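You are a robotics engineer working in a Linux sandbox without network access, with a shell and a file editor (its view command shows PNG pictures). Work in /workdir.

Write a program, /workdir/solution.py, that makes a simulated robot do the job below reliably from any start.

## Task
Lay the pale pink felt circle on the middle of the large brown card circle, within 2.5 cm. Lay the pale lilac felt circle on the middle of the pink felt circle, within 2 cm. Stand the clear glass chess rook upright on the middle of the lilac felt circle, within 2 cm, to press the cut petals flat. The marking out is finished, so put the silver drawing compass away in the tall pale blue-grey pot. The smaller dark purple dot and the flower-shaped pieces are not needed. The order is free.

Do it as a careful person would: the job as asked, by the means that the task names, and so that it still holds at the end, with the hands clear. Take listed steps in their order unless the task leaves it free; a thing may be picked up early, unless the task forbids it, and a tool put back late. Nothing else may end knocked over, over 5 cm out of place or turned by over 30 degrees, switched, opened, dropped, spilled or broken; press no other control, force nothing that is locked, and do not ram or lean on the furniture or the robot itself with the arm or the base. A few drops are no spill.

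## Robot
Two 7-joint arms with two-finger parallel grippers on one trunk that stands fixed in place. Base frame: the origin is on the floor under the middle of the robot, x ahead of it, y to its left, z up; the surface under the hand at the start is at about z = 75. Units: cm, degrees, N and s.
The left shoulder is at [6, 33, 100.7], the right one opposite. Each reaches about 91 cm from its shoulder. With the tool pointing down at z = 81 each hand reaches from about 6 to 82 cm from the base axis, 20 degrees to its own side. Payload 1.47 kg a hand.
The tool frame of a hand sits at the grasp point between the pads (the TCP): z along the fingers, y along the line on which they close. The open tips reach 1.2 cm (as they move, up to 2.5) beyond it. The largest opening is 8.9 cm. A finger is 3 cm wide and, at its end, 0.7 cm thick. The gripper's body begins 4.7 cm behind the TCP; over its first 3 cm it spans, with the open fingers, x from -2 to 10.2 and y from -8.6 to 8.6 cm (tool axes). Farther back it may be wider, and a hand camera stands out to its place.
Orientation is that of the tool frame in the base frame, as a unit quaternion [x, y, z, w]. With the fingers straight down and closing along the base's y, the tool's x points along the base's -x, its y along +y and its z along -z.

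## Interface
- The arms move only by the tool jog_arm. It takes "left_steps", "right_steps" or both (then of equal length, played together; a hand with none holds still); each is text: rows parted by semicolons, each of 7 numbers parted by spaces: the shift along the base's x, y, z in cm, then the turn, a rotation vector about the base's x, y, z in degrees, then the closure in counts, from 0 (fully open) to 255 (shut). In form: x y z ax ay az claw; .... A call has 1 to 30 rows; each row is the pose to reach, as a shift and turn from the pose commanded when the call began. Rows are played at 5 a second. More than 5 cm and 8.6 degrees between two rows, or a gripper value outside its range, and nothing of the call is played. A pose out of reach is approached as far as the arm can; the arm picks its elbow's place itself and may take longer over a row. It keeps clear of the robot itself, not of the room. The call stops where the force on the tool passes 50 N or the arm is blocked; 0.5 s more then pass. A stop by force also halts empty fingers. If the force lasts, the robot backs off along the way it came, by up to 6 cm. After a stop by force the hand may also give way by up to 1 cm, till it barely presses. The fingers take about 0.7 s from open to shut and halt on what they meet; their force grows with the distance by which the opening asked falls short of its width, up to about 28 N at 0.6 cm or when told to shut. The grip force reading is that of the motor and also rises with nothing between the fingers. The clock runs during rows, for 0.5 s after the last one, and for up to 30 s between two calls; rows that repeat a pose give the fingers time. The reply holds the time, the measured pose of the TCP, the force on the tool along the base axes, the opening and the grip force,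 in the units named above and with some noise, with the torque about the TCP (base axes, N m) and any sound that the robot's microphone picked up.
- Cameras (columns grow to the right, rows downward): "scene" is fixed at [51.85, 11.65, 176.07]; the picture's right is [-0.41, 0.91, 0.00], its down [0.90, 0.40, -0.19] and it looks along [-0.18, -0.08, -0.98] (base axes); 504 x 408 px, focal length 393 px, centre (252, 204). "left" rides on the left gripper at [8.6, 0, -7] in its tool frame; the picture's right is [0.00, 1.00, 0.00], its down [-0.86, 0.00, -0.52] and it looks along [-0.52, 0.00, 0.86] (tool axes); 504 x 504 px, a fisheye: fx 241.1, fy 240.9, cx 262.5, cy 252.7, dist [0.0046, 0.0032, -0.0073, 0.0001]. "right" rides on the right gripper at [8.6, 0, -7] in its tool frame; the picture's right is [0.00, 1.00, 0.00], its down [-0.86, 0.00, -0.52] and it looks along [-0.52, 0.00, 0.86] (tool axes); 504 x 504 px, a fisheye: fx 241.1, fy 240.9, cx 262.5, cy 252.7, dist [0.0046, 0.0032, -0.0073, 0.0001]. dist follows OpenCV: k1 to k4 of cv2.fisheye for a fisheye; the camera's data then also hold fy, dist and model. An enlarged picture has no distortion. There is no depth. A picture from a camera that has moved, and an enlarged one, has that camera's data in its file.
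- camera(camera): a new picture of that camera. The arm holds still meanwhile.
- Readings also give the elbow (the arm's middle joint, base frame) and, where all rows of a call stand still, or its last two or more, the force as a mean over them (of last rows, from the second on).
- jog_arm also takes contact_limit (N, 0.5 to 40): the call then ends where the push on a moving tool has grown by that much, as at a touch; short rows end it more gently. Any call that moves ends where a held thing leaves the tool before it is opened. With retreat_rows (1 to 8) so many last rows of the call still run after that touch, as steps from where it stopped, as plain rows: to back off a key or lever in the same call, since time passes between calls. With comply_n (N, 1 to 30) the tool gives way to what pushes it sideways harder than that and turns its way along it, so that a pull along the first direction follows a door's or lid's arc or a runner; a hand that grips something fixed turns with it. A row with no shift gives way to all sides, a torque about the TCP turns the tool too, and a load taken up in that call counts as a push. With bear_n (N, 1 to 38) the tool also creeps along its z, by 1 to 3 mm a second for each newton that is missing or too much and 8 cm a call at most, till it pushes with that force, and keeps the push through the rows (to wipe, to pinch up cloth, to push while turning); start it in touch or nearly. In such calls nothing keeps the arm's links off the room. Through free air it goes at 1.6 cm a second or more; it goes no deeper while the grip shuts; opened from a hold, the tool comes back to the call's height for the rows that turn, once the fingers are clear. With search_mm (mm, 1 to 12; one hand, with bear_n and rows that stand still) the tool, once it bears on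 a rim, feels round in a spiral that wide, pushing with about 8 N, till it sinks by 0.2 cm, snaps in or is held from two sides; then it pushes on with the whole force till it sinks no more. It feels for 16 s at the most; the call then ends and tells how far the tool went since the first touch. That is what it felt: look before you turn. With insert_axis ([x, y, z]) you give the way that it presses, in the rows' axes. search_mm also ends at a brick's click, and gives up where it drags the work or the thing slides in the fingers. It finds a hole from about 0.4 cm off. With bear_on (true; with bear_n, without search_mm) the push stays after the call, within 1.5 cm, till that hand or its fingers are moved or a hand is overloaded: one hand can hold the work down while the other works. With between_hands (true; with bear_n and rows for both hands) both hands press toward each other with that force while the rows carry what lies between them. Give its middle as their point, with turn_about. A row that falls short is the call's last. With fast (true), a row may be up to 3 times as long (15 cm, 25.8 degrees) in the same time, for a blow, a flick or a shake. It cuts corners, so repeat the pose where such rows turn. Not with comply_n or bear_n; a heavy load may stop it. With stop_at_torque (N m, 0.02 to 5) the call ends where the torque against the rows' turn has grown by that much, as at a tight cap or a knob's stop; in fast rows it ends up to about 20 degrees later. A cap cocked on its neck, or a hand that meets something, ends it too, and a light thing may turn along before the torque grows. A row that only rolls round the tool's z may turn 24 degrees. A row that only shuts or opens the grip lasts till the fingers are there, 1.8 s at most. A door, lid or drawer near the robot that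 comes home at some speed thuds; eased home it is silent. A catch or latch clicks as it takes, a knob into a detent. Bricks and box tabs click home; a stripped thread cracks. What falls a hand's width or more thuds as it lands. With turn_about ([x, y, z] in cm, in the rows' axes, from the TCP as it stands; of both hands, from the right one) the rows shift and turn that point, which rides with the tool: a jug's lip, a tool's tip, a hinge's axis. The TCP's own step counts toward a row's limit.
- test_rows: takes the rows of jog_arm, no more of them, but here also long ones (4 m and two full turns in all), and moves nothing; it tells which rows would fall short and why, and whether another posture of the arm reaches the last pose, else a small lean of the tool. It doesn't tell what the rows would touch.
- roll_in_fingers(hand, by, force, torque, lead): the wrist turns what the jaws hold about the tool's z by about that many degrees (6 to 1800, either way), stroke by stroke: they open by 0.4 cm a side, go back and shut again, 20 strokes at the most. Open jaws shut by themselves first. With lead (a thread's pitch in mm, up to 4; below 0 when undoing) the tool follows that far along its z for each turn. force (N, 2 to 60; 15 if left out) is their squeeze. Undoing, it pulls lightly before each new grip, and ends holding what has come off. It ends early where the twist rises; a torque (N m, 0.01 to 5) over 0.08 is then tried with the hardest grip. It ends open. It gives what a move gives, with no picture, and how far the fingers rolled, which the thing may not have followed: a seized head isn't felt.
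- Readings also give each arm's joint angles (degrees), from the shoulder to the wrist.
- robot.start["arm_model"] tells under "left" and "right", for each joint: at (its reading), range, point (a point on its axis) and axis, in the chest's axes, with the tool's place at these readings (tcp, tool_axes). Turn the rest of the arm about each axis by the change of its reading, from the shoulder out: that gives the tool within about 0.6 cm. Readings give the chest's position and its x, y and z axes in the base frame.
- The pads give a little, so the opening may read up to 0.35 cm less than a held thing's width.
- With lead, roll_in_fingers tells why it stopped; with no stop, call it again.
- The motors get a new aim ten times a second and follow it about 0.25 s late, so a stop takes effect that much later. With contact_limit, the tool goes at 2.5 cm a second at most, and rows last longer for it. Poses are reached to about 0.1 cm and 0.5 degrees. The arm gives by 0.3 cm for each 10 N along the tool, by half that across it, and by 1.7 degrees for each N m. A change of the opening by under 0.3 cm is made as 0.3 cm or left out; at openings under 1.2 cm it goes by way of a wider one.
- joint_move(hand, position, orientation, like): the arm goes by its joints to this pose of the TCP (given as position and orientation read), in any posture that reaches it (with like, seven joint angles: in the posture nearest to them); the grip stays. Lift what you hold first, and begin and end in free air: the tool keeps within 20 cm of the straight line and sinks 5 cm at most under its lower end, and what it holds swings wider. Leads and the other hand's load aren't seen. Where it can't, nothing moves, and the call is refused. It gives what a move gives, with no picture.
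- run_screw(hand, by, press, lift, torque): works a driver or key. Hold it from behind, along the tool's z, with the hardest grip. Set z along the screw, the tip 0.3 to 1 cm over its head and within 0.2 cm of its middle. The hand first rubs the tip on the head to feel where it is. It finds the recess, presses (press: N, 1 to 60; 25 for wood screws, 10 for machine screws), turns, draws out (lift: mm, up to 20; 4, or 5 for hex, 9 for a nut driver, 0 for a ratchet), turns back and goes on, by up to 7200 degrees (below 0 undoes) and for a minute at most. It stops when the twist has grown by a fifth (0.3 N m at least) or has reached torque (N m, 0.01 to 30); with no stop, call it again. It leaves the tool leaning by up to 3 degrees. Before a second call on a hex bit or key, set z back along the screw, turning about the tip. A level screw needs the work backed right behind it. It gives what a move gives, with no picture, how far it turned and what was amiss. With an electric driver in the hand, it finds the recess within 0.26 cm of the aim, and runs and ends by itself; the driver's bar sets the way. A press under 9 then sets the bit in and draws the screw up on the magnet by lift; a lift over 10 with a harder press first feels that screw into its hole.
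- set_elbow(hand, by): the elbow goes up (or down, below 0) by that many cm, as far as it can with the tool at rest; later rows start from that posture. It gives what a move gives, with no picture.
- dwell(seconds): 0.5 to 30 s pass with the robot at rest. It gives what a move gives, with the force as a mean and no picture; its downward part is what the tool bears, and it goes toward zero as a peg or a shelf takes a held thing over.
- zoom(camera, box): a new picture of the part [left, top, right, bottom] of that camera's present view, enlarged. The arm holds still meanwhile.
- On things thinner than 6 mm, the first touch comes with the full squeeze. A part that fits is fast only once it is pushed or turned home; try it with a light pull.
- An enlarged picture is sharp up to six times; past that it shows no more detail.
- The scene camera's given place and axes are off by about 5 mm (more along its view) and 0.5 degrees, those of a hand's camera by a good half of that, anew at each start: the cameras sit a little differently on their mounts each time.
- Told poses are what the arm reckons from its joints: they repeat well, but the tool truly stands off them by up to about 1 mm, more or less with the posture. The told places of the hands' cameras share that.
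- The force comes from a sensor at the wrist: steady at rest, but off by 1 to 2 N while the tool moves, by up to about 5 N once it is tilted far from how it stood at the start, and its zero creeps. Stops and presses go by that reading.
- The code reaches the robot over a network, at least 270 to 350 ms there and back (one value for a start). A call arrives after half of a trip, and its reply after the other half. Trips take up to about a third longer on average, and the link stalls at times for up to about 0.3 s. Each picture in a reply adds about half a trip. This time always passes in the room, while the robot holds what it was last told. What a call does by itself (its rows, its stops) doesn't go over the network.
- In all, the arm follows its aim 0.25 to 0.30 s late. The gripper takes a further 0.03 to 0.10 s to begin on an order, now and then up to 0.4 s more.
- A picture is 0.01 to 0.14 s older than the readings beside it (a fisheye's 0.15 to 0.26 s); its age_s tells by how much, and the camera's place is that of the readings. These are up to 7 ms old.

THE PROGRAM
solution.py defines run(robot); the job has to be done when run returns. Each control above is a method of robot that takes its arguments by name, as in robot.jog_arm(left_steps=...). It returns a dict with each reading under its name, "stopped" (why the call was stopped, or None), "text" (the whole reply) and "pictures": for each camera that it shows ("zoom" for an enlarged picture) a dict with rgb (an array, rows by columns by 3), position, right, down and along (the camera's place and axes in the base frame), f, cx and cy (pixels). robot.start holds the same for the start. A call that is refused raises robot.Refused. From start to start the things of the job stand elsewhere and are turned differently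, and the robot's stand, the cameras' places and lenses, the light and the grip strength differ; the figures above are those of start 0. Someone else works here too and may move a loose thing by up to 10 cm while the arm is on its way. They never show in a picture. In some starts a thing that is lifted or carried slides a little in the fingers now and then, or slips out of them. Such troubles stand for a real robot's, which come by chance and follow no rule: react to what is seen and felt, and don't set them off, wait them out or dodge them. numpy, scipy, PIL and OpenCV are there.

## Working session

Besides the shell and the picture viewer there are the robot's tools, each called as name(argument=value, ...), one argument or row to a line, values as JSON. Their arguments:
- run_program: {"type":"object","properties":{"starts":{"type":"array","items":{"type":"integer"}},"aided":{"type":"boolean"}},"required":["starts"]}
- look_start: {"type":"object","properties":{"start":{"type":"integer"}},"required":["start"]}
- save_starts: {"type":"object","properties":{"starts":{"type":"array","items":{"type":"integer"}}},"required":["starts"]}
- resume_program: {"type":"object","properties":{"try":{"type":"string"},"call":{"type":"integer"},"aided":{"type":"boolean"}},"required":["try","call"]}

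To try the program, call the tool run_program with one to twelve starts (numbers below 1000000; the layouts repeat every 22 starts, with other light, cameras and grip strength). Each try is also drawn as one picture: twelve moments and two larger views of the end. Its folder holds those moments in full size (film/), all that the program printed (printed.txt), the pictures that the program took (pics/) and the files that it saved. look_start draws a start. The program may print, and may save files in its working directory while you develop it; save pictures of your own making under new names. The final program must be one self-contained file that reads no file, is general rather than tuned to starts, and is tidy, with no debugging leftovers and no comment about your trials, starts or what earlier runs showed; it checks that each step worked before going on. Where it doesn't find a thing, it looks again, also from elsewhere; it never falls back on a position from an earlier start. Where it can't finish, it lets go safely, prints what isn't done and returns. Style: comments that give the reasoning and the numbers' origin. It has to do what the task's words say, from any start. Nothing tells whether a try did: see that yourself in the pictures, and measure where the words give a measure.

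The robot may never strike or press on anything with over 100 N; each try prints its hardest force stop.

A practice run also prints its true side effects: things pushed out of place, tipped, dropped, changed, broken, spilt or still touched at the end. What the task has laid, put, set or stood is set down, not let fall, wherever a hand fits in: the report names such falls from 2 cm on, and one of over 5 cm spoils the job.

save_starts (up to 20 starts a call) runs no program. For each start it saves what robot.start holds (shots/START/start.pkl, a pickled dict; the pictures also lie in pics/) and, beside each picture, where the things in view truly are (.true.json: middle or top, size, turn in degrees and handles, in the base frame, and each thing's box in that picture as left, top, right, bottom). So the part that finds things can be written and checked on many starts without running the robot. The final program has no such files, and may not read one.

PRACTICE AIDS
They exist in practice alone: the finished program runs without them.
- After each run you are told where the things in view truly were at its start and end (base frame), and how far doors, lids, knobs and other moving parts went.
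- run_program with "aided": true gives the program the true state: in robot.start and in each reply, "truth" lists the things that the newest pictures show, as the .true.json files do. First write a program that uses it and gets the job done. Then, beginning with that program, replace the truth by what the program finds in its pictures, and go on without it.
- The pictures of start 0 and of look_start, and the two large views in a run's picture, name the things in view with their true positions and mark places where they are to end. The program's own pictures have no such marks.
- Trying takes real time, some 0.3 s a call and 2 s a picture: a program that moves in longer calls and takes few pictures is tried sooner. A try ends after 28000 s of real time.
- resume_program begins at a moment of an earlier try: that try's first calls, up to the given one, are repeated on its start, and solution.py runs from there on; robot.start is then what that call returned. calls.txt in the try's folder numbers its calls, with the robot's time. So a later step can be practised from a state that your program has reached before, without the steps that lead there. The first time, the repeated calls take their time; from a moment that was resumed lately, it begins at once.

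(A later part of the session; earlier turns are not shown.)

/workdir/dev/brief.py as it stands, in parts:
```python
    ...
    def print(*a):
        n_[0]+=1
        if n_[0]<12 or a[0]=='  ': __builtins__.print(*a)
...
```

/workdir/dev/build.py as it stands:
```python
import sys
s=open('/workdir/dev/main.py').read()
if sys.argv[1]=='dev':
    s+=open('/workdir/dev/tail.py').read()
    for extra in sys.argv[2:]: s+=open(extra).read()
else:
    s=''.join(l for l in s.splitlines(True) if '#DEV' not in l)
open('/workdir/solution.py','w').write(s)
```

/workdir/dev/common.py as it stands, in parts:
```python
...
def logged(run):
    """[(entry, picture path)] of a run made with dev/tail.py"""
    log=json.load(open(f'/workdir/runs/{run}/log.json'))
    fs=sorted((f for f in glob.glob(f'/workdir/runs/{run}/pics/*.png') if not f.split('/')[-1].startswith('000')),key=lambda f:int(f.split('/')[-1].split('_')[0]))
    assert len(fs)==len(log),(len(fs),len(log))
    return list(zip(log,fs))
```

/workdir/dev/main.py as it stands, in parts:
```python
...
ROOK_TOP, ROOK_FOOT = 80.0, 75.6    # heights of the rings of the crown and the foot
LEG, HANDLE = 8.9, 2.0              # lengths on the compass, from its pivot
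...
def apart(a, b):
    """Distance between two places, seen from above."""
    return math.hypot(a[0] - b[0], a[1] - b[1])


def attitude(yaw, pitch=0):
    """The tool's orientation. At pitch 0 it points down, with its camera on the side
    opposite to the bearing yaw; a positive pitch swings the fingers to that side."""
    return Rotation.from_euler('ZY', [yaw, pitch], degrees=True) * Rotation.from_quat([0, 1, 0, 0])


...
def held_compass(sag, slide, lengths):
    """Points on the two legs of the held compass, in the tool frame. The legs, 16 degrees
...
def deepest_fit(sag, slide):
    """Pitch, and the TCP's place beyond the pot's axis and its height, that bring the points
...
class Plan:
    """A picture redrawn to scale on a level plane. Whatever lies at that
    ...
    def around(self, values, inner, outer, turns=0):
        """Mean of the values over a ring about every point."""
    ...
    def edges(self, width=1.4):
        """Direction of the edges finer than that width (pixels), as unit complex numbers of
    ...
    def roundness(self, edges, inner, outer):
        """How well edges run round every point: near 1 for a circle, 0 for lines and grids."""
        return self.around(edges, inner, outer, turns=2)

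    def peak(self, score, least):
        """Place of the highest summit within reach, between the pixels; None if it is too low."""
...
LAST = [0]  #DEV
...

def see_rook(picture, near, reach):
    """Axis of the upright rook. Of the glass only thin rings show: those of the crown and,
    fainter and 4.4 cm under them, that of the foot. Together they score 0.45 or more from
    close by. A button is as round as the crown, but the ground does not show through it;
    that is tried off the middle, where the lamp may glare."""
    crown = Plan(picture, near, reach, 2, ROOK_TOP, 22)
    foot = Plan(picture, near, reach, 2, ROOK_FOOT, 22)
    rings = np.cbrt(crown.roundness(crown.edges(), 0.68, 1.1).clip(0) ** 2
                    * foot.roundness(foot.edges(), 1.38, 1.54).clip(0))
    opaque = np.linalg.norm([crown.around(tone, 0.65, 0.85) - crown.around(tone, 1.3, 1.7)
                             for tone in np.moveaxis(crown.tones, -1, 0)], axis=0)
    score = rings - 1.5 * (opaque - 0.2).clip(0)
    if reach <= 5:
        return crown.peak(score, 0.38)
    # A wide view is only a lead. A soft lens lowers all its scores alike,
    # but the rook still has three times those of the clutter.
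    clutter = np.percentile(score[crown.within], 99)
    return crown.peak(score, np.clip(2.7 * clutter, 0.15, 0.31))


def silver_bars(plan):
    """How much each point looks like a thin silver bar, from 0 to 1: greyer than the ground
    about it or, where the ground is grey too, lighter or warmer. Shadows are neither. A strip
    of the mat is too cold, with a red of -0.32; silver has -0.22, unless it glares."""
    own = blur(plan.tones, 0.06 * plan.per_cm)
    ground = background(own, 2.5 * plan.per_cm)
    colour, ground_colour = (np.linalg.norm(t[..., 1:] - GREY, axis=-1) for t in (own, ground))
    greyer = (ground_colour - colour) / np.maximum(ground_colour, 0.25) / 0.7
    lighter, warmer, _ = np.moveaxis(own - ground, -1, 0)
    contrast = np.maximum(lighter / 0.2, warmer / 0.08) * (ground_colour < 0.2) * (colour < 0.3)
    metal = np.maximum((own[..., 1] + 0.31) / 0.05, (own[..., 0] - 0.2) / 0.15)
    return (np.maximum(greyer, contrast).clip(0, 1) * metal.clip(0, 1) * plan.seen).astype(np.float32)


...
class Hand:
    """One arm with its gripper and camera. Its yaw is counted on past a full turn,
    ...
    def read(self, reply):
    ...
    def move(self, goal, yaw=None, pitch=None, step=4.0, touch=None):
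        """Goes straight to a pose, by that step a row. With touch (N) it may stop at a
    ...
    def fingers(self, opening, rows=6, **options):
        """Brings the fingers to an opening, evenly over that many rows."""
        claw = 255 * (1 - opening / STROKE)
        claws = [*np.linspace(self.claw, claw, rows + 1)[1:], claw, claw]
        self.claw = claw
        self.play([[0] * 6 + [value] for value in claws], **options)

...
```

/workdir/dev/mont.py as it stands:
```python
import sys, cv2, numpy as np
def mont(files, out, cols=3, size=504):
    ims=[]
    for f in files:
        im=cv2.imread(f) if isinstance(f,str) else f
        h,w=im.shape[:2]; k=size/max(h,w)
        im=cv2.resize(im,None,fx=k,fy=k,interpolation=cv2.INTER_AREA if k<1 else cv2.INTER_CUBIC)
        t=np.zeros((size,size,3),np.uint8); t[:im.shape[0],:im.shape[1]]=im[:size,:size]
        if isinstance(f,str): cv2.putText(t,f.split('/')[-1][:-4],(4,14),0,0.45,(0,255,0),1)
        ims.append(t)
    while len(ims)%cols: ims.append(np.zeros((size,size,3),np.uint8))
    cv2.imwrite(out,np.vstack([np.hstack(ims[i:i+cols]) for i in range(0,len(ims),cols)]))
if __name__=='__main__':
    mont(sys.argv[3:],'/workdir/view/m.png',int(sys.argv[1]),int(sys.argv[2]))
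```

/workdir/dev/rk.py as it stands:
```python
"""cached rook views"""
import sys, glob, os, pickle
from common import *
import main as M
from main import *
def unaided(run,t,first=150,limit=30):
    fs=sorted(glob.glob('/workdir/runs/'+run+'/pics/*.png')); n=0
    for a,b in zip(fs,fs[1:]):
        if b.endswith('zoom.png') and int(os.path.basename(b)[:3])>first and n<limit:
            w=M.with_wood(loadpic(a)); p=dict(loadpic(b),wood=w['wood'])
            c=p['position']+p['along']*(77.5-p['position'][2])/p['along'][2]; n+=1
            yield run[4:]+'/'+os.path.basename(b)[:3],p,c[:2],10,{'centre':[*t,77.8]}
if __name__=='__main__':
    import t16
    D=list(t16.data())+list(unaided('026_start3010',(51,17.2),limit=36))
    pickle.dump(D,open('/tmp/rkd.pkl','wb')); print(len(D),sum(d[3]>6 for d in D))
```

```bash
cd /workdir/dev && python3 - <<'E'
s=open('main.py').read()
old=s[s.index("def see_rook("):s.index("def silver_bars")]
new='''def see_rook(picture, near, reach):
    """Axis of the upright rook. Of the glass only thin rings show: those of the crown and,
    fainter and 4.4 cm under them, that of the foot. From close by they score over 0.45
    together, and other things under 0.3. A button is as round as the crown, but the ground
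    does not show through it; that is tried off the middle, where the lamp may glare."""
    crown = Plan(picture, near, reach, 2, ROOK_TOP, 22)
    foot = Plan(picture, near, reach, 2, ROOK_FOOT, 22)
    rings = np.cbrt(crown.roundness(crown.edges(), 0.85, 1.2).clip(0) ** 2
                    * foot.roundness(foot.edges(), 1.48, 1.66).clip(0))
    opaque = np.linalg.norm([crown.around(tone, 0.65, 0.85) - crown.around(tone, 1.3, 1.7)
                             for tone in np.moveaxis(crown.tones, -1, 0)], axis=0)
    score = rings - 1.5 * (opaque - 0.2).clip(0)
    if reach <= 5:
        return crown.peak(score, 0.36)
    # A wide view is only a lead. A soft lens lowers all its scores alike,
    # but the rook still scores about three times as much as the clutter.
    clutter = np.percentile(score[crown.within], 99)
    return crown.peak(score, np.clip(2.5 * clutter, 0.15, 0.3))


'''
open('main.py','w').write(s.replace(old,new))
E
cat > t31.py <<'E'
import pickle,sys
from rk import *
D=pickle.load(open('/tmp/rkd.pkl','rb'))
def one(i):
    name,p,near,reach,t=D[i]
    r=M.see_rook(p,near,reach)
    inside=t is not None and abs(near-t['centre'][:2]).max()<reach-1 and t['centre'][2]<79.5
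    return name,reach>6,inside,None if r is None else 99 if t is None else apart(r,t['centre']),M.LAST[0],r
from multiprocessing import Pool
with Pool(2) as P: R=P.map(one,range(len(D)),4)
for w in (True,False):
    X=[r for r in R if r[1]==w]
    print('wide' if w else 'near','with rook',sum(r[2] for r in X),'missed',[(r[0],round(r[4],2),r[3] and round(r[3],1)) for r in X if r[2] and (r[3] is None or r[3]>1.5)],'false',sum(not r[2] and r[3] is not None and r[3]>1.5 for r in X),'of',sum(not r[2] for r in X))
E
OMP_NUM_THREADS=1 python3 t31.py; grep -c . ../runs/026_start3009/calls.txt; sed -n 60,75p ../runs/026_start3009/calls.txt | tr '\n' ';'; ls ../runs/026_start3009/pics | grep png | sed -n 28,50p | tr '\n' ' '
```

```text
wide with rook 49 missed [('start17/013', np.float64(0.12), None)] false 37 of 143
near with rook 103 missed [] false 0 of 21
206
60 124.3 s jog_arm;61 126.7 s jog_arm;62 130.8 s jog_arm;63 132.4 s jog_arm;64 134.3 s jog_arm;65 134.6 s camera;66 135.2 s camera;67 135.7 s zoom;68 138.5 s jog_arm;69 141.5 s jog_arm;70 141.8 s camera;71 144.2 s jog_arm;72 144.5 s camera;73 146.6 s jog_arm;74 148.2 s jog_arm;75 148.5 s camera;089_right.png 091_right.png 095_right.png 097_right.png 108_right.png 111_right.png 114_right.png 116_right.png 125_right.png 142_right.png 143_right.png 146_right.png 149_right.png 151_right.png 159_right.png 176_right.png 177_right.png 178_right.png 181_right.png 182_zoom.png 184_right.png 185_zoom.png 187_right.png 
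```

```bash
cd /workdir/dev && ls ../runs/026_start3009/pics | grep png | tr '\n' ' ' | cut -c200-700; echo; P=../runs/026_start3009/pics; python3 mont.py 4 300 $P/087_right.png $P/089_right.png $P/091_right.png $P/095_right.png $P/097_right.png $P/108_right.png $P/111_right.png $P/114_right.png $P/116_right.png $P/125_right.png $P/142_right.png $P/143_right.png; for n in 089 091 095 097 108 111 114 116 125; do python3 -c "
import json;d=json.load(open('$P/${n}_right.json'));print('$n',d['position'],d.get('t'))"; done
```

```text
g 040_left.png 041_zoom.png 044_left.png 045_zoom.png 063_left.png 067_right.png 068_zoom.png 070_right.png 071_zoom.png 083_left.png 084_left.png 085_zoom.png 089_right.png 091_right.png 095_right.png 097_right.png 108_right.png 111_right.png 114_right.png 116_right.png 125_right.png 142_right.png 143_right.png 146_right.png 149_right.png 151_right.png 159_right.png 176_right.png 177_right.png 178_right.png 181_right.png 182_zoom.png 184_right.png 185_zoom.png 187_right.png 188_zoom.png 190_righ

089 [49.12, -5.48, 104.97] None
091 [30.25, -7.45, 105.01] None
095 [36.95, -2.98, 98.0] None
097 [37.05, -3.01, 90.96] None
108 [48.75, -5.6, 104.88] None
111 [29.72, -7.7, 105.02] None
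114 [36.73, -2.36, 97.99] None
116 [36.71, -2.45, 90.97] None
125 [48.65, -5.64, 88.16] None[ WARN:0@0.031] global loadsave.cpp:275 findDecoder imread_('../runs/026_start3009/pics/087_right.png'): can't open/read file: check file path/integrity
Traceback (most recent call last):
  File "/workdir/dev/mont.py", line 14, in <module>
    mont(sys.argv[3:],'/workdir/view/m.png',int(sys.argv[1]),int(sys.argv[2]))
    ~~~~^^^^^^^^^^^^^^^^^^^^^^^^^^^^^^^^^^^^^^^^^^^^^^^^^^^^^^^^^^^^^^^^^^^^^^
  File "/workdir/dev/mont.py", line 6, in mont
    h,w=im.shape[:2]; k=size/max(h,w)
        ^^^^^^^^
AttributeError: 'NoneType' object has no attribute 'shape'
```

```bash
cd /workdir/dev && P=../runs/026_start3009/pics; python3 mont.py 4 300 $P/089_right.png $P/091_right.png $P/097_right.png $P/108_right.png $P/111_right.png $P/116_right.png $P/125_right.png $P/143_right.png; sed -n 86,102p ../runs/026_start3009/calls.txt | tr '\n' ';'
```

```text
86 174.5 s camera;87 176.7 s jog_arm;88 177.1 s camera;89 179.2 s jog_arm;90 180.9 s jog_arm;91 181.2 s camera;92 183.0 s jog_arm;93 183.3 s camera;94 186.5 s jog_arm;95 189.4 s jog_arm;96 190.8 s jog_arm;97 199.1 s jog_arm;98 200.7 s jog_arm;99 202.6 s jog_arm;100 202.9 s camera;101 204.9 s jog_arm;102 206.8 s jog_arm;
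```

View /workdir/view/m.png

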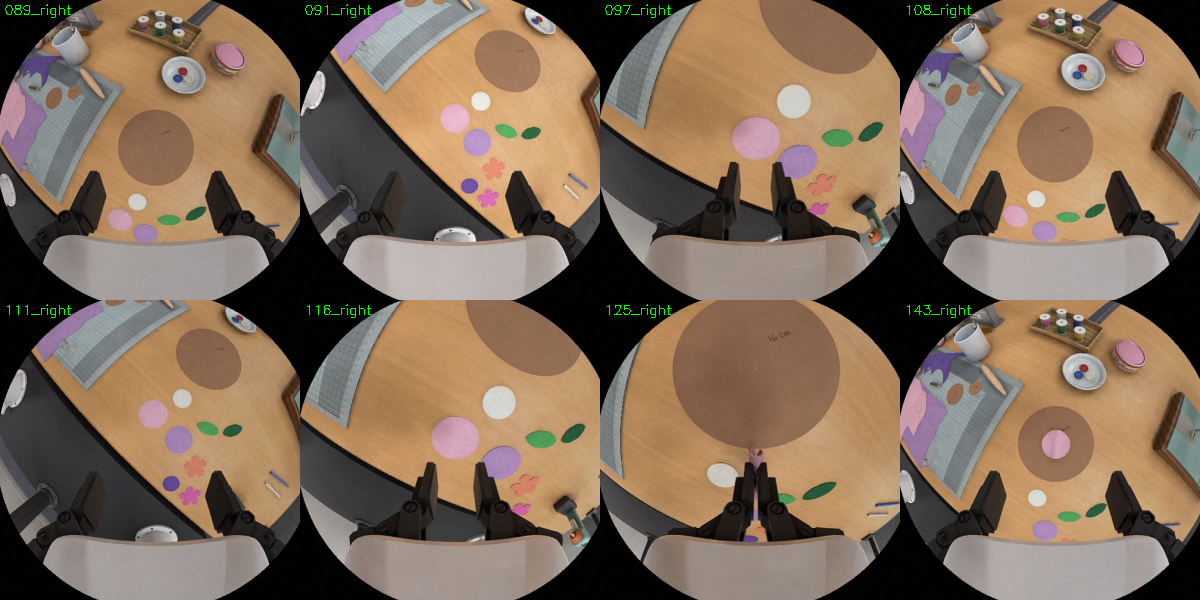

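```bash
cd /workdir && python3 dev/build.py dev && echo ok
```

```text
ok
```

run_program(
  starts=[4017,4013,4016,4003],
  aided=true,
)

```text
start 4017: the program ran to its end; ended at 326 s after 172 calls; force stops 0; side effects: none; picture: runs/029_start4017/film.png
truly, at the start (base frame, cm): pink felt circle middle [40.0, -17.5, 75.1], its own corners [[37.9, -15.4, 75.1], [37.9, -19.6, 75.1], [42.1, -19.6, 75.1], [42.1, -15.4, 75.1]], 100% lying open; large card circle middle [59.0, -16.0, 75.0], its own corners [[53.3, -10.3, 75.0], [53.3, -21.7, 75.0], [64.7, -21.7, 75.0], [64.7, -10.3, 75.0]], 100% lying open; lilac felt circle middle [40.0, -24.5, 75.1], its own corners [[37.9, -22.4, 75.1], [37.9, -26.6, 75.1], [42.1, -26.6, 75.1], [42.1, -22.4, 75.1]], 100% lying open; glass chess rook middle [35.0, 3.5, 77.8], turned 21.0 degrees; drawing compass middle [37.5, -7.7, 75.4], turned -54.0 degrees; pencil pot middle [69.0, 16.0, 79.7], turned -90.0 degrees; glue gun switch middle [40.0, -48.0, 87.6], slid to 0.0 (shut 0.0, open 1.2); light felt leaf middle [46.5, -27.1, 75.1], its own corners [[45.2, -24.6, 75.1], [45.8, -28.4, 75.1], [47.8, -29.5, 75.1], [47.2, -25.6, 75.1]], 100% lying open; coral felt flower middle [38.8, -31.8, 75.1], its own corners [[37.1, -29.5, 75.1], [36.0, -32.7, 75.1], [41.6, -32.7, 75.1], [40.5, -29.5, 75.1]], 100% lying open; small white felt dot middle [46.5, -18.5, 75.1], its own corners [[45.1, -17.1, 75.1], [45.1, -19.9, 75.1], [47.9, -19.9, 75.1], [47.9, -17.1, 75.1]], 100% lying open; small purple felt dot middle [32.0, -31.0, 75.1], its own corners [[30.6, -29.6, 75.1], [30.6, -32.4, 75.1], [33.4, -32.4, 75.1], [33.4, -29.6, 75.1]], 100% lying open; glue gun trigger middle [40.0, -46.2, 82.1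], slid to -0.0 (shut 0.0, open 1.2); compass leg middle [35.3, -10.6, 75.3], turned to 48.1 degrees (shut 8.0, open 90.0); dark felt leaf middle [51.2, -31.6, 75.1], its own corners [[48.5, -30.2, 75.1], [49.6, -32.3, 75.1], [53.5, -32.8, 75.1], [52.4, -30.7, 75.1]], 100% lying open; pink felt flower middle [33.0, -37.0, 75.1], its own corners [[31.3, -34.7, 75.1], [30.2, -37.9, 75.1], [35.8, -37.9, 75.1], [34.7, -34.7, 75.1]], 100% lying open; cordless glue gun middle [40.0, -45.9, 81.1], turned -90.0 degrees
truly, at the end (base frame, cm): pink felt circle middle [58.5, -17.0, 75.3], its own corners [[56.3, -15.0, 75.4], [56.5, -19.2, 75.5], [60.7, -18.9, 75.7], [60.5, -14.8, 75.2]], 100% lying open; large card circle middle [58.9, -16.4, 75.0], its own corners [[53.1, -10.7, 75.0], [53.2, -22.2, 75.0], [64.6, -22.1, 75.0], [64.6, -10.6, 75.0]], 100% lying open; lilac felt circle middle [57.9, -17.0, 75.5], its own corners [[55.7, -15.2, 75.7], [56.0, -19.2, 75.6], [60.2, -18.8, 75.9], [59.9, -14.8, 75.4]], 100% lying open; glass chess rook middle [58.0, -16.9, 77.9], turned 24.0 degrees; drawing compass middle [71.1, 17.0, 80.6], turned -63.0 degrees; pencil pot middle [69.0, 16.0, 79.7], turned -90.0 degrees; glue gun switch middle [40.0, -48.0, 87.6], slid to 0.0 (shut 0.0, open 1.2); glue stick middle [40.0, -54.6, 85.7], slid to 0.0 (shut 0.0, open 6.8); cordless glue gun middle [40.0, -45.9, 81.1], turned -90.0 degrees; pink felt flower middle [33.0, -37.0, 75.1], its own corners [[31.3, -34.7, 75.1], [30.2, -37.9, 75.1], [35.8, -37.9, 75.1], [34.7, -34.7, 75.1]], 100% lying open; small purple felt dot middle [32.0, -31.0, 75.1], its own corners [[30.6, -29.6, 75.1], [30.6, -32.4, 75.1], [33.4, -32.4, 75.1], [33.4, -29.6, 75.1]], 100% lying open; pink felt sheet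 middle [42.2, 37.8, 75.4], its own corners [[30.8, 46.0, 75.1], [29.6, 32.8, 75.1], [49.0, 25.4, 75.5], [52.0, 52.1, 75.2]], 100% lying open; coral felt flower middle [38.8, -31.8, 75.1], its own corners [[37.1, -29.5, 75.1], [36.0, -32.7, 75.1], [41.6, -32.7, 75.1], [40.5, -29.5, 75.1]], 100% lying open; lilac felt sheet middle [41.4, 26.4, 75.4], its own corners [[31.8, 37.4, 75.3], [29.7, 15.8, 75.1], [50.6, 13.3, 75.4], [49.8, 39.8, 75.4]], 100% lying open; light felt leaf middle [46.5, -27.1, 75.1], its own corners [[45.2, -24.6, 75.1], [45.8, -28.4, 75.1], [47.8, -29.5, 75.1], [47.2, -25.6, 75.1]], 100% lying open; dark felt leaf middle [51.2, -31.6, 75.1], its own corners [[48.5, -30.2, 75.1], [49.6, -32.3, 75.1], [53.5, -32.8, 75.1], [52.4, -30.7, 75.1]], 100% lying open
truly, parts that move: glue gun switch slides from 0 (shut) to 12 (open) mm: 0 at the start, 0 to 0 on the way, 0 at the end; glue gun trigger slides from 0 (shut) to 12 (open) mm: -0 at the start, -0 to -0 on the way, -0 at the end; compass leg turns from 8 (shut) to 90 (open) degrees: 48.1 at the start, 17.1 to 48.1 on the way, 17.1 at the end; glue stick slides from 0 (shut) to 68 (open) mm: 0 at the start, 0 to 0 on the way, 0 at the end
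Done: the stack is built, and the compass is in the pot.

start 4013: the program ran to its end; ended at 373 s after 195 calls; force stops 0; side effects: none; picture: runs/029_start4013/film.png
truly, at the start (base frame, cm): pink felt circle middle [39.9, -7.7, 75.1], its own corners [[37.8, -5.5, 75.1], [37.8, -9.7, 75.1], [42.0, -9.8, 75.1], [42.1, -5.6, 75.1]], 100% lying open; large card circle middle [59.0, -6.0, 75.0], its own corners [[53.3, -0.3, 75.0], [53.3, -11.7, 75.0], [64.7, -11.7, 75.0], [64.7, -0.3, 75.0]], 100% lying open; lilac felt circle middle [40.0, -14.5, 75.1], its own corners [[37.9, -12.4, 75.1], [37.9, -16.6, 75.1], [42.1, -16.6, 75.1], [42.1, -12.4, 75.1]], 100% lying open; glass chess rook middle [48.2, 21.4, 77.8], turned -171.0 degrees; drawing compass middle [42.0, 2.8, 75.4], turned 8.0 degrees; pencil pot middle [69.3, 31.0, 79.7], turned -175.0 degrees; glue gun switch middle [40.0, -38.0, 87.6], slid to 0.0 (shut 0.0, open 1.2); small white felt dot middle [46.5, -8.5, 75.1], its own corners [[45.1, -7.1, 75.1], [45.1, -9.9, 75.1], [47.9, -9.9, 75.1], [47.9, -7.1, 75.1]], 100% lying open; compass leg middle [43.6, -0.5, 75.3], turned to 48.1 degrees (shut 8.0, open 90.0); light felt leaf middle [46.5, -17.1, 75.1], its own corners [[45.2, -14.6, 75.1], [45.8, -18.4, 75.1], [47.8, -19.5, 75.1], [47.2, -15.6, 75.1]], 100% lying open; coral felt flower middle [38.8, -21.8, 75.1], its own corners [[37.1, -19.5, 75.1], [36.0, -22.7, 75.1], [41.6, -22.7, 75.1], [40.5, -19.5, 75.1]], 100% lying open; small purple felt dot middle [32.0, -21.0, 75.1], its own corners [[30.6, -19.6, 75.1], [30.6, -22.4, 75.1], [33.4, -22.4, 75.1], [33.4, -19.6, 75.1]], 100% lying open; glue gun trigger middle [40.0, -36.2, 82.1], slid to -0.0 (shut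 0.0, open 1.2); lilac felt sheet middle [41.4, 36.4, 75.4], its own corners [[31.8, 47.4, 75.3], [29.7, 25.8, 75.1], [50.6, 23.3, 75.4], [49.8, 49.8, 75.4]], 100% lying open; dark felt leaf middle [51.2, -21.6, 75.1], its own corners [[48.5, -20.2, 75.1], [49.6, -22.3, 75.1], [53.5, -22.8, 75.1], [52.4, -20.7, 75.1]], 100% lying open; pink felt flower middle [33.0, -27.0, 75.1], its own corners [[31.3, -24.7, 75.1], [30.2, -27.9, 75.1], [35.8, -27.9, 75.1], [34.7, -24.7, 75.1]], 100% lying open
truly, at the end (base frame, cm): pink felt circle middle [58.3, -6.6, 75.3], its own corners [[56.2, -4.6, 75.7], [56.2, -8.7, 75.2], [60.5, -8.7, 75.4], [60.4, -4.5, 75.2]], 100% lying open; large card circle middle [58.8, -6.2, 75.0], its own corners [[53.0, -0.6, 75.0], [53.2, -12.1, 75.0], [64.7, -11.8, 75.0], [64.5, -0.4, 75.0]], 100% lying open; lilac felt circle middle [57.9, -6.6, 75.5], its own corners [[55.8, -4.8, 76.1], [55.8, -8.7, 75.5], [60.1, -8.6, 75.5], [59.9, -4.4, 75.5]], 100% lying open; glass chess rook middle [58.2, -6.9, 77.9], turned -172.0 degrees; drawing compass middle [71.8, 31.9, 80.7], turned -76.0 degrees; pencil pot middle [69.3, 31.0, 79.7], turned -175.0 degrees; glue gun switch middle [40.0, -38.0, 87.6], slid to 0.0 (shut 0.0, open 1.2); glue stick middle [40.0, -44.6, 85.7], slid to 0.0 (shut 0.0, open 6.8); cordless glue gun middle [40.0, -35.9, 81.1], turned -90.0 degrees; work light switch middle [40.6, -66.4, 98.4], turned to 14.0 degrees (shut -14.0, open 14.0); lilac felt sheet middle [41.4, 36.4, 75.4], its own corners [[31.8, 47.4, 75.3], [29.7, 25.8, 75.1], [50.6, 23.3, 75.4], [49.8, 49.8, 75.4]], 100% lying open; pink felt sheet middle [42.2, 47.8, 75.4], its own corners [[30.8, 56.0, 75.1], [29.6, 42.8, 75.1], [49.0, 35.4, 75.5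], [52.0, 62.1, 75.2]], 100% lying open; pink felt flower middle [33.0, -27.0, 75.1], its own corners [[31.3, -24.7, 75.1], [30.2, -27.9, 75.1], [35.8, -27.9, 75.1], [34.7, -24.7, 75.1]], 100% lying open; small purple felt dot middle [32.0, -21.0, 75.1], its own corners [[30.6, -19.6, 75.1], [30.6, -22.4, 75.1], [33.4, -22.4, 75.1], [33.4, -19.6, 75.1]], 100% lying open; coral felt flower middle [38.8, -21.8, 75.1], its own corners [[37.1, -19.5, 75.1], [36.0, -22.7, 75.1], [41.6, -22.7, 75.1], [40.5, -19.5, 75.1]], 100% lying open; cutting mat middle [49.6, 30.6, 75.1], turned -90.0 degrees
truly, parts that move: glue gun switch slides from 0 (shut) to 12 (open) mm: 0 at the start, 0 to 0 on the way, 0 at the end; compass leg turns from 8 (shut) to 90 (open) degrees: 48.1 at the start, 16.7 to 48.1 on the way, 16.7 at the end; glue gun trigger slides from 0 (shut) to 12 (open) mm: -0 at the start, -0 to -0 on the way, -0 at the end; glue stick slides from 0 (shut) to 68 (open) mm: 0 at the start, 0 to 0 on the way, 0 at the end; work light switch turns from -14 (shut) to 14 (open) degrees: 14 at the start, 14 to 14 on the way, 14 at the end
Done: the stack is built, and the compass is in the pot.

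start 4016: the program ran to its end; ended at 327 s after 167 calls; force stops 0; side effects: none; picture: runs/029_start4016/film.png
truly, at the start (base frame, cm): pink felt circle middle [40.0, -17.5, 75.1], its own corners [[37.9, -15.4, 75.1], [37.9, -19.6, 75.1], [42.1, -19.6, 75.1], [42.1, -15.4, 75.1]], 100% lying open; large card circle middle [59.0, -16.0, 75.0], its own corners [[53.3, -10.3, 75.0], [53.3, -21.7, 75.0], [64.7, -21.7, 75.0], [64.7, -10.3, 75.0]], 100% lying open; lilac felt circle middle [40.0, -24.5, 75.1], its own corners [[37.9, -22.4, 75.1], [37.9, -26.6, 75.1], [42.1, -26.6, 75.1], [42.1, -22.4, 75.1]], 100% lying open; glass chess rook middle [49.3, 8.4, 77.8], turned -166.0 degrees; drawing compass middle [31.4, -13.1, 75.4], turned 105.0 degrees; pencil pot middle [69.0, 16.0, 79.7], turned -90.0 degrees; compass leg middle [34.5, -11.2, 75.3], turned to 48.1 degrees (shut 8.0, open 90.0); glue gun switch middle [40.0, -48.0, 87.6], slid to 0.0 (shut 0.0, open 1.2); small white felt dot middle [46.5, -18.5, 75.1], its own corners [[45.1, -17.1, 75.1], [45.1, -19.9, 75.1], [47.9, -19.9, 75.1], [47.9, -17.1, 75.1]], 100% lying open; lilac felt sheet middle [41.4, 26.4, 75.4], its own corners [[31.8, 37.4, 75.3], [29.7, 15.8, 75.1], [50.6, 13.3, 75.4], [49.8, 39.8, 75.4]], 100% lying open; small purple felt dot middle [32.0, -31.0, 75.1], its own corners [[30.6, -29.6, 75.1], [30.6, -32.4, 75.1], [33.4, -32.4, 75.1], [33.4, -29.6, 75.1]], 100% lying open; coral felt flower middle [38.8, -31.8, 75.1], its own corners [[37.1, -29.5, 75.1], [36.0, -32.7, 75.1], [41.6, -32.7, 75.1], [40.5, -29.5, 75.1]], 100% lying open; light felt leaf middle [46.5, -27.0, 75.1], its own corners [[45.2, -24.5, 75.1], [45.8, -28.4, 75.1], [47.8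, -29.5, 75.1], [47.2, -25.6, 75.1]], 100% lying open; cutting mat middle [49.6, 20.6, 75.1], turned -90.0 degrees; glue gun trigger middle [40.0, -46.2, 82.1], slid to -0.0 (shut 0.0, open 1.2); pink felt flower middle [33.0, -37.0, 75.1], its own corners [[31.3, -34.7, 75.1], [30.2, -37.9, 75.1], [35.8, -37.9, 75.1], [34.7, -34.7, 75.1]], 100% lying open
truly, at the end (base frame, cm): pink felt circle middle [58.6, -16.9, 75.3], its own corners [[56.3, -15.1, 75.5], [56.7, -19.2, 75.5], [60.9, -18.8, 75.6], [60.5, -14.7, 75.3]], 100% lying open; large card circle middle [58.9, -16.9, 75.0], its own corners [[53.2, -11.1, 75.0], [53.2, -22.6, 75.0], [64.7, -22.6, 75.0], [64.7, -11.1, 75.0]], 100% lying open; lilac felt circle middle [58.5, -17.0, 75.5], its own corners [[56.2, -15.2, 75.7], [56.5, -19.2, 75.7], [60.7, -18.8, 75.9], [60.4, -14.8, 75.5]], 100% lying open; glass chess rook middle [58.4, -16.9, 77.9], turned -163.0 degrees; drawing compass middle [71.0, 14.9, 80.7], turned -111.0 degrees; pencil pot middle [69.0, 16.0, 79.7], turned -90.0 degrees; glue gun switch middle [40.0, -48.0, 87.6], slid to 0.0 (shut 0.0, open 1.2); glue stick middle [40.0, -54.6, 85.7], slid to 0.0 (shut 0.0, open 6.8); cordless glue gun middle [40.0, -45.9, 81.1], turned -90.0 degrees; pink felt flower middle [33.0, -37.0, 75.1], its own corners [[31.3, -34.7, 75.1], [30.2, -37.9, 75.1], [35.8, -37.9, 75.1], [34.7, -34.7, 75.1]], 100% lying open; small purple felt dot middle [32.0, -31.0, 75.1], its own corners [[30.6, -29.6, 75.1], [30.6, -32.4, 75.1], [33.4, -32.4, 75.1], [33.4, -29.6, 75.1]], 100% lying open; pink felt sheet middle [42.2, 37.8, 75.4], its own corners [[30.7, 46.0, 75.1], [29.6, 32.8, 75.1], [49.0, 25.4, 75.5], [52.0, 52.1, 75.2]], 100% lying open; coral felt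 flower middle [38.8, -31.8, 75.1], its own corners [[37.1, -29.5, 75.1], [36.0, -32.7, 75.1], [41.6, -32.7, 75.1], [40.5, -29.5, 75.1]], 100% lying open; lilac felt sheet middle [41.4, 26.4, 75.4], its own corners [[31.8, 37.4, 75.3], [29.7, 15.8, 75.1], [50.6, 13.3, 75.4], [49.8, 39.8, 75.4]], 100% lying open; light felt leaf middle [46.5, -27.0, 75.1], its own corners [[45.2, -24.5, 75.1], [45.8, -28.4, 75.1], [47.8, -29.5, 75.1], [47.2, -25.6, 75.1]], 100% lying open; dark felt leaf middle [51.2, -31.6, 75.1], its own corners [[48.5, -30.2, 75.1], [49.6, -32.3, 75.1], [53.5, -32.8, 75.1], [52.4, -30.7, 75.1]], 100% lying open
truly, parts that move: compass leg turns from 8 (shut) to 90 (open) degrees: 48.1 at the start, 12.9 to 48.1 on the way, 12.9 at the end; glue gun switch slides from 0 (shut) to 12 (open) mm: 0 at the start, 0 to 0 on the way, 0 at the end; glue gun trigger slides from 0 (shut) to 12 (open) mm: -0 at the start, -0 to -0 on the way, -0 at the end; doll leg turns from -12 (shut) to 85 (open) degrees: -0 at the start, -0 to -0 on the way, -0 at the end; doll ear turns from -60 (shut) to 60 (open) degrees: 0.1 at the start, 0.1 to 0.1 on the way, 0.1 at the end; glue stick slides from 0 (shut) to 68 (open) mm: 0 at the start, 0 to 0 on the way, 0 at the end
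Done: the stack is built, and the compass is in the pot.

start 4003: the program ran to its end; ended at 309 s after 164 calls; force stops 0; side effects: none; picture: runs/029_start4003/film.png
truly, at the start (base frame, cm): pink felt circle middle [35.0, -22.5, 75.1], its own corners [[32.9, -20.4, 75.1], [32.9, -24.6, 75.1], [37.1, -24.6, 75.1], [37.1, -20.4, 75.1]], 100% lying open; large card circle middle [54.0, -21.0, 75.0], its own corners [[48.3, -15.3, 75.0], [48.3, -26.7, 75.0], [59.7, -26.7, 75.0], [59.7, -15.3, 75.0]], 100% lying open; lilac felt circle middle [35.0, -29.5, 75.1], its own corners [[32.9, -27.4, 75.1], [32.9, -31.6, 75.1], [37.1, -31.6, 75.1], [37.1, -27.4, 75.1]], 100% lying open; glass chess rook middle [39.1, 5.7, 77.8], turned -55.0 degrees; drawing compass middle [26.1, -18.8, 75.4], turned 101.0 degrees; pencil pot middle [64.0, 11.0, 79.7], turned -90.0 degrees; glue gun switch middle [35.0, -53.0, 87.6], slid to 0.0 (shut 0.0, open 1.2); small white felt dot middle [41.5, -23.5, 75.1], its own corners [[40.1, -22.1, 75.1], [40.1, -24.9, 75.1], [42.9, -24.9, 75.1], [42.9, -22.1, 75.1]], 100% lying open; light felt leaf middle [41.5, -32.1, 75.1], its own corners [[40.2, -29.6, 75.1], [40.8, -33.4, 75.1], [42.8, -34.5, 75.1], [42.2, -30.6, 75.1]], 100% lying open; coral felt flower middle [33.8, -36.8, 75.1], its own corners [[32.1, -34.5, 75.1], [31.0, -37.7, 75.1], [36.6, -37.7, 75.1], [35.5, -34.5, 75.1]], 100% lying open; compass leg middle [29.3, -17.1, 75.3], turned to 48.1 degrees (shut 8.0, open 90.0); glue gun trigger middle [35.0, -51.2, 82.1], slid to -0.0 (shut 0.0, open 1.2); dark felt leaf middle [46.2, -36.6, 75.1], its own corners [[43.5, -35.2, 75.1], [44.6, -37.3, 75.1], [48.5, -37.8, 75.1], [47.4, -35.7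, 75.1]], 100% lying open; small purple felt dot middle [27.0, -36.0, 75.1], its own corners [[25.6, -34.6, 75.1], [25.6, -37.4, 75.1], [28.4, -37.4, 75.1], [28.4, -34.6, 75.1]], 100% lying open; cordless glue gun middle [35.0, -50.9, 81.1], turned -90.0 degrees; pink felt flower middle [28.0, -42.0, 75.1], its own corners [[26.3, -39.7, 75.1], [25.2, -42.9, 75.1], [30.7, -42.9, 75.1], [29.7, -39.7, 75.1]], 100% lying open
truly, at the end (base frame, cm): pink felt circle middle [53.4, -20.9, 75.3], its own corners [[51.1, -19.1, 75.5], [51.4, -23.1, 75.5], [55.6, -22.7, 75.6], [55.3, -18.7, 75.4]], 100% lying open; large card circle middle [53.7, -21.1, 75.0], its own corners [[48.0, -15.4, 75.0], [47.9, -26.8, 75.0], [59.4, -26.8, 75.0], [59.4, -15.4, 75.0]], 100% lying open; lilac felt circle middle [53.4, -20.9, 75.5], its own corners [[51.2, -19.0, 75.7], [51.3, -23.0, 75.8], [55.5, -22.8, 75.9], [55.4, -18.8, 75.5]], 100% lying open; glass chess rook middle [53.4, -20.7, 77.9], turned -54.0 degrees; drawing compass middle [66.1, 11.7, 80.6], turned -67.0 degrees; pencil pot middle [64.0, 11.0, 79.7], turned -90.0 degrees; glue gun switch middle [35.0, -53.0, 87.6], slid to 0.0 (shut 0.0, open 1.2); cordless glue gun middle [35.0, -50.9, 81.1], turned -90.0 degrees; glue stick middle [35.0, -59.6, 85.7], slid to 0.0 (shut 0.0, open 6.8); coral felt flower middle [33.8, -36.8, 75.1], its own corners [[32.1, -34.5, 75.1], [31.0, -37.7, 75.1], [36.6, -37.7, 75.1], [35.5, -34.5, 75.1]], 100% lying open; pink felt flower middle [28.0, -42.0, 75.1], its own corners [[26.3, -39.7, 75.1], [25.2, -42.9, 75.1], [30.7, -42.9, 75.1], [29.7, -39.7, 75.1]], 100% lying open; small purple felt dot middle [27.0, -36.0, 75.1], its own corners [[25.6, -34.6, 75.1], [25.6, -37.4, 75.1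], [28.4, -37.4, 75.1], [28.4, -34.6, 75.1]], 100% lying open; pink felt sheet middle [37.2, 32.8, 75.4], its own corners [[25.8, 41.0, 75.1], [24.6, 27.8, 75.1], [44.0, 20.4, 75.5], [47.0, 47.1, 75.2]], 100% lying open; light felt leaf middle [41.5, -32.1, 75.1], its own corners [[40.2, -29.6, 75.1], [40.8, -33.4, 75.1], [42.8, -34.5, 75.1], [42.2, -30.6, 75.1]], 100% lying open; blue felt offcut middle [42.1, 51.1, 75.1], its own corners [[32.7, 46.6, 75.1], [30.5, 41.8, 75.1], [48.6, 43.7, 75.1], [49.7, 69.1, 75.1]], 100% lying open; dark felt leaf middle [46.2, -36.6, 75.1], its own corners [[43.5, -35.2, 75.1], [44.6, -37.3, 75.1], [48.5, -37.8, 75.1], [47.4, -35.7, 75.1]], 100% lying open
truly, parts that move: glue gun switch slides from 0 (shut) to 12 (open) mm: 0 at the start, 0 to 0 on the way, 0 at the end; compass leg turns from 8 (shut) to 90 (open) degrees: 48.1 at the start, 17.6 to 48.1 on the way, 17.6 at the end; glue gun trigger slides from 0 (shut) to 12 (open) mm: -0 at the start, -0 to -0 on the way, -0 at the end; doll ear turns from -60 (shut) to 60 (open) degrees: 0.1 at the start, 0.1 to 0.1 on the way, 0.1 at the end; doll leg turns from -12 (shut) to 85 (open) degrees: -0 at the start, -0 to -0 on the way, -0 at the end; glue stick slides from 0 (shut) to 68 (open) mm: 0 at the start, 0 to 0 on the way, 0 at the end
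Done: the stack is built, and the compass is in the pot.
```

```bash
cd /workdir && python3 dev/brief.py 029
```

```text
== 029_start4003
  0 FN see_held_compass ((0.0), (0.0)) 0.95 
  0 FN pot_is_filled True 0.15 
   pink .95 .96 .95 .92 .92 .92 .91 .93 .92 .98 1.00 -.10 -.11 | pot .80 .77 .74 | compass .80 .79 .78 | card .87 .66 .85 .86 .86 | lilac .93 .94 .96 .95 .98 .96 | rook -.14 .47 .60 .55 .80
== 029_start4013
  0 FN see_held_compass ((0.0), (0.75)) 0.98 
  0 FN pot_is_filled True 0.09 
  BIG 0 SEE rook pic 152 [ 40.19 -22.8 ] score 0.18 err [ -8.01 -44.2 ] true [48.2 21.4]
  BIG 0 SEE rook pic 159 [ 39.34 -20.38] score 0.20 err [ -8.86 -41.78] true [48.2 21.4]
   pink .87 .84 .86 .93 .95 .91 .86 .88 .80 .96 .91 -.12 -.16 | pot .76 .79 .72 | compass .82 .80 .80 | card .86 .77 .84 .84 .84 | lilac .85 .85 .84 .93 .90 .93 | rook -.26 -.14 -.24 -.23 -.20 -.21 !.18 -.15 !.20 -.16 -.21 .45 .65 .58 .79
== 029_start4016
  0 FN see_held_compass ((0.0), (0.0)) 0.93 
  0 FN pot_is_filled True 0.08 
   pink .89 .88 .89 .92 .84 .71 .88 .87 .86 .92 .87 -.15 -.17 | pot .83 .75 .76 | compass .80 .79 .75 | card .80 .87 .73 .78 .79 .80 | lilac .84 .85 .83 .90 .86 .91 | rook -.13 .29 .52 .52 .68
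== 029_start4017
  0 FN see_held_compass ((0.0), (0.5)) 0.93 
  0 FN pot_is_filled True 0.15 
   pink .91 .90 .82 .87 .91 .82 .90 .89 .87 .80 .94 .88 -.12 -.14 | pot .82 .80 .78 .77 | compass .79 .77 .75 | card .85 .93 .70 .84 .85 .85 | lilac .87 .87 .86 .93 .84 .94 | rook -.16 -.18 .60 .68 .67 .83
```

```bash
cd /workdir/dev && python3 - <<'E'
import glob,json,cv2,numpy as np
from common import *
from mont import mont
ims=[]
for run in ['029_start4013','029_start4016','029_start4003','028_start1020']:
    L=[(e,f) for e,f in logged(run) if e['tag']=='pot_is_filled']
    e,f=L[-1]; ims.append(f); print(run,{k:v for k,v in e['truth']['drawing compass'].items() if k not in('box','name')})
mont(ims,'/workdir/view/m.png',4,300)
E
ls ../runs/029_start4013/film | tail -4
```

```text
029_start4013 {'centre': [71.8, 31.9, 80.7], 'size': [10.5, 2.5, 0.9], 'yaw': -76.0, 'tilt': 80, 'foot_top_z': [75.4, 86.1]}
029_start4016 {'centre': [71.0, 14.9, 80.7], 'size': [10.5, 2.5, 0.9], 'yaw': -111.0, 'tilt': 77, 'foot_top_z': [75.4, 86.0]}
029_start4003 {'centre': [66.1, 11.7, 80.6], 'size': [10.5, 2.5, 0.9], 'yaw': -67.0, 'tilt': 70, 'foot_top_z': [75.4, 85.8]}
028_start1020 {'centre': [76.5, 21.6, 80.7], 'size': [10.5, 2.5, 0.9], 'yaw': -80.0, 'tilt': 77, 'foot_top_z': [75.4, 86.1]}
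08_220s.png
09_260s.png
10_326s.png
11_373s.png
```

View /workdir/view/m.png

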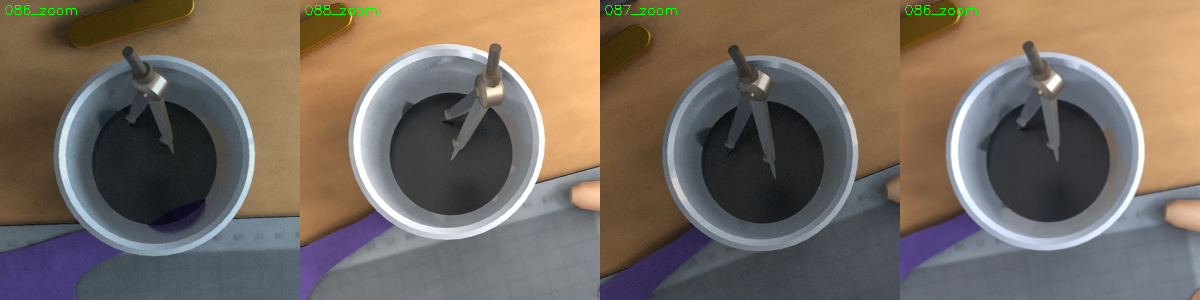

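```bash
cd /workdir/dev && python3 - <<'E'
from main import *
for sag,slide in ((0,0),(0,.5),(7,0),(14,0)):
    p,b,h=deepest_fit(sag,slide)
    L=attitude(180,p).apply(held_compass(sag,slide,[0,LEG])[0])+[b,0,h]
    print(sag,slide,'pitch',p,round(b,1),round(h,1),'pivot',L[0].round(1),'tip',L[1].round(1))
E
for r in 029_start4013 029_start4016 029_start4003 028_start1020; do grep -A7 "FN deepest" ../runs/$r/out.txt | cut -c1-125 | sed -n 2,6p; grep "SEE pot" ../runs/$r/out.txt | cut -c1-100| tail -2|head -1; done
```

```text
0 0 pitch 64 -0.7 85.6 pivot [ 1.5 -0.  85.1] tip [-2.4  1.2 77.1]
0 0.5 pitch 66 -0.7 85.7 pivot [ 1.3 -0.  84.8] tip [-2.4  1.2 76.7]
7 0 pitch 58 -0.7 85.5 pivot [ 1.4 -0.  84.8] tip [-2.4  1.2 76.7]
14 0 pitch 52 -0.8 85.6 pivot [ 1.2 -0.  84.7] tip [-2.4  1.2 76.5]
  131    #57 l [71.2 30.7 95. ] o 1.27 F [0.3, -0.2, -0.1] J [4.8, -42.9, -9.3] ez 124.49   
  136    #58 l [69.1 30.8 86.8] o 1.27 F [0.2, -0.1, 0.3] J [2.5, -55.5, -9.5] ez 120.32 {'contact_limit': 2}  
  138    #59 l [68.8 30.8 85.8] o 1.27 F [0.7, 0.1, -0.2] J [2.3, -57.0, -9.6] ez 119.71 {'contact_limit': 2}  
  140    #60 l [68.8 30.8 85.8] o 2.17 F [0.6, 0.0, 0.0] J [2.3, -57.0, -9.6] ez 119.71   
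  142    #61 l [63.2 31.  90.9] o 2.17 F [0.6, -0.4, 0.2] J [2.5, -56.9, -7.1] ez 124.89   
    0 SEE pot pic 49 [69.7  30.78] score 0.79 err [ 0.4  -0.22] true [69.3 31. ]
  133    #59 l [70.6 15.6 94.2] o 1.19 F [0.0, -0.3, -0.2] J [15.9, -36.5, -24.7] ez 123.7   
  138    #60 l [68.2 16.4 86. ] o 1.19 F [0.1, -0.1, -0.4] J [9.3, -48.8, -23.0] ez 119.7 {'contact_limit': 2}  
  139    #61 l [68.1 16.3 85.7] o 1.19 F [0.2, -0.3, -0.3] J [8.7, -50.4, -23.0] ez 119.29 {'contact_limit': 2}  
  141    #62 l [68.1 16.3 85.6] o 2.12 F [0.2, -0.2, -0.1] J [8.7, -50.4, -23.0] ez 119.29   
  144    #63 l [62.9 17.8 91.2] o 2.12 F [0.1, -0.1, -0.2] J [9.2, -49.1, -17.9] ez 124.9   
    0 SEE pot pic 51 [68.8  16.14] score 0.75 err [-0.2   0.14] true [69. 16.]
  125    #58 l [65.5 10.4 94.2] o 1.28 F [0.4, 0.2, -0.8] J [2.7, -38.8, -4.6] ez 125.52   
  130    #59 l [63.4 11.2 86. ] o 1.28 F [-0.4, 0.4, -0.4] J [1.6, -51.7, -4.7] ez 121.7 {'contact_limit': 2}  
  131    #60 l [63.2 11.2 85.6] o 1.28 F [-0.1, 0.3, -0.2] J [2.1, -53.1, -5.7] ez 121.42 {'contact_limit': 2}  
  133    #61 l [63.2 11.2 85.6] o 2.16 F [-0.1, 0.3, -0.1] J [2.1, -53.1, -5.7] ez 121.42   
  135    #62 l [58.2 13.1 91.2] o 2.16 F [-0.3, 0.3, -0.3] J [1.3, -50.9, -3.3] ez 126.51   
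    0 SEE pot pic 50 [63.93 10.95] score 0.77 err [-0.07 -0.05] true [64. 11.]
  121    #57 l [75.9 20.7 94.2] o 1.28 F [0.4, 0.5, 0.2] J [-3.9, -30.4, 6.4] ez 122.61   
  126    #58 l [73.6 21.  86. ] o 1.28 F [0.6, 0.4, -0.5] J [-2.1, -42.2, 5.8] ez 119.1 {'contact_limit': 2}  
  127    #59 l [73.4 21.2 85.6] o 1.28 F [0.4, 0.2, 0.0] J [-2.3, -42.9, 5.8] ez 118.88 {'contact_limit': 2}  
  129    #60 l [73.4 21.1 85.7] o 1.96 F [0.3, 0.2, -0.1] J [-2.4, -43.1, 6.0] ez 118.9   
  132    #61 l [68.1 22.1 91.2] o 1.96 F [0.1, 0.8, 0.0] J [-2.4, -42.8, 4.8] ez 124.42   
    0 SEE pot pic 49 [74.16 20.96] score 0.81 err [ 0.16 -0.04] true [74. 21.]
```

```bash
cd /workdir && sed -n 58,62p runs/029_start4013/calls.txt && cat > dev/x6.py <<'E'

def run(robot):
    h = Hand(robot, 'left'); h.claw = 255
    def show(tag):
        t = [t for t in robot.camera(camera='right')['truth'] if t['name'] == 'drawing compass']
        _b.print(tag, h.opening, [(x['centre'], x['tilt'], x['yaw'], x['foot_top_z']) for x in t])
    show('held')
    h.fingers(OPEN, ROWS); show('open')
    h.move(h.position + [0, 0, 3] - h.turn.apply([0, 0, 6]), step=1); show('away')
OPEN, ROWS = 2.0, 1
E
python3 dev/build.py dev /workdir/dev/x6.py
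```

```text
58 136.2 s jog_arm
59 137.8 s jog_arm
60 139.7 s jog_arm
61 142.2 s jog_arm
62 146.1 s jog_arm
```

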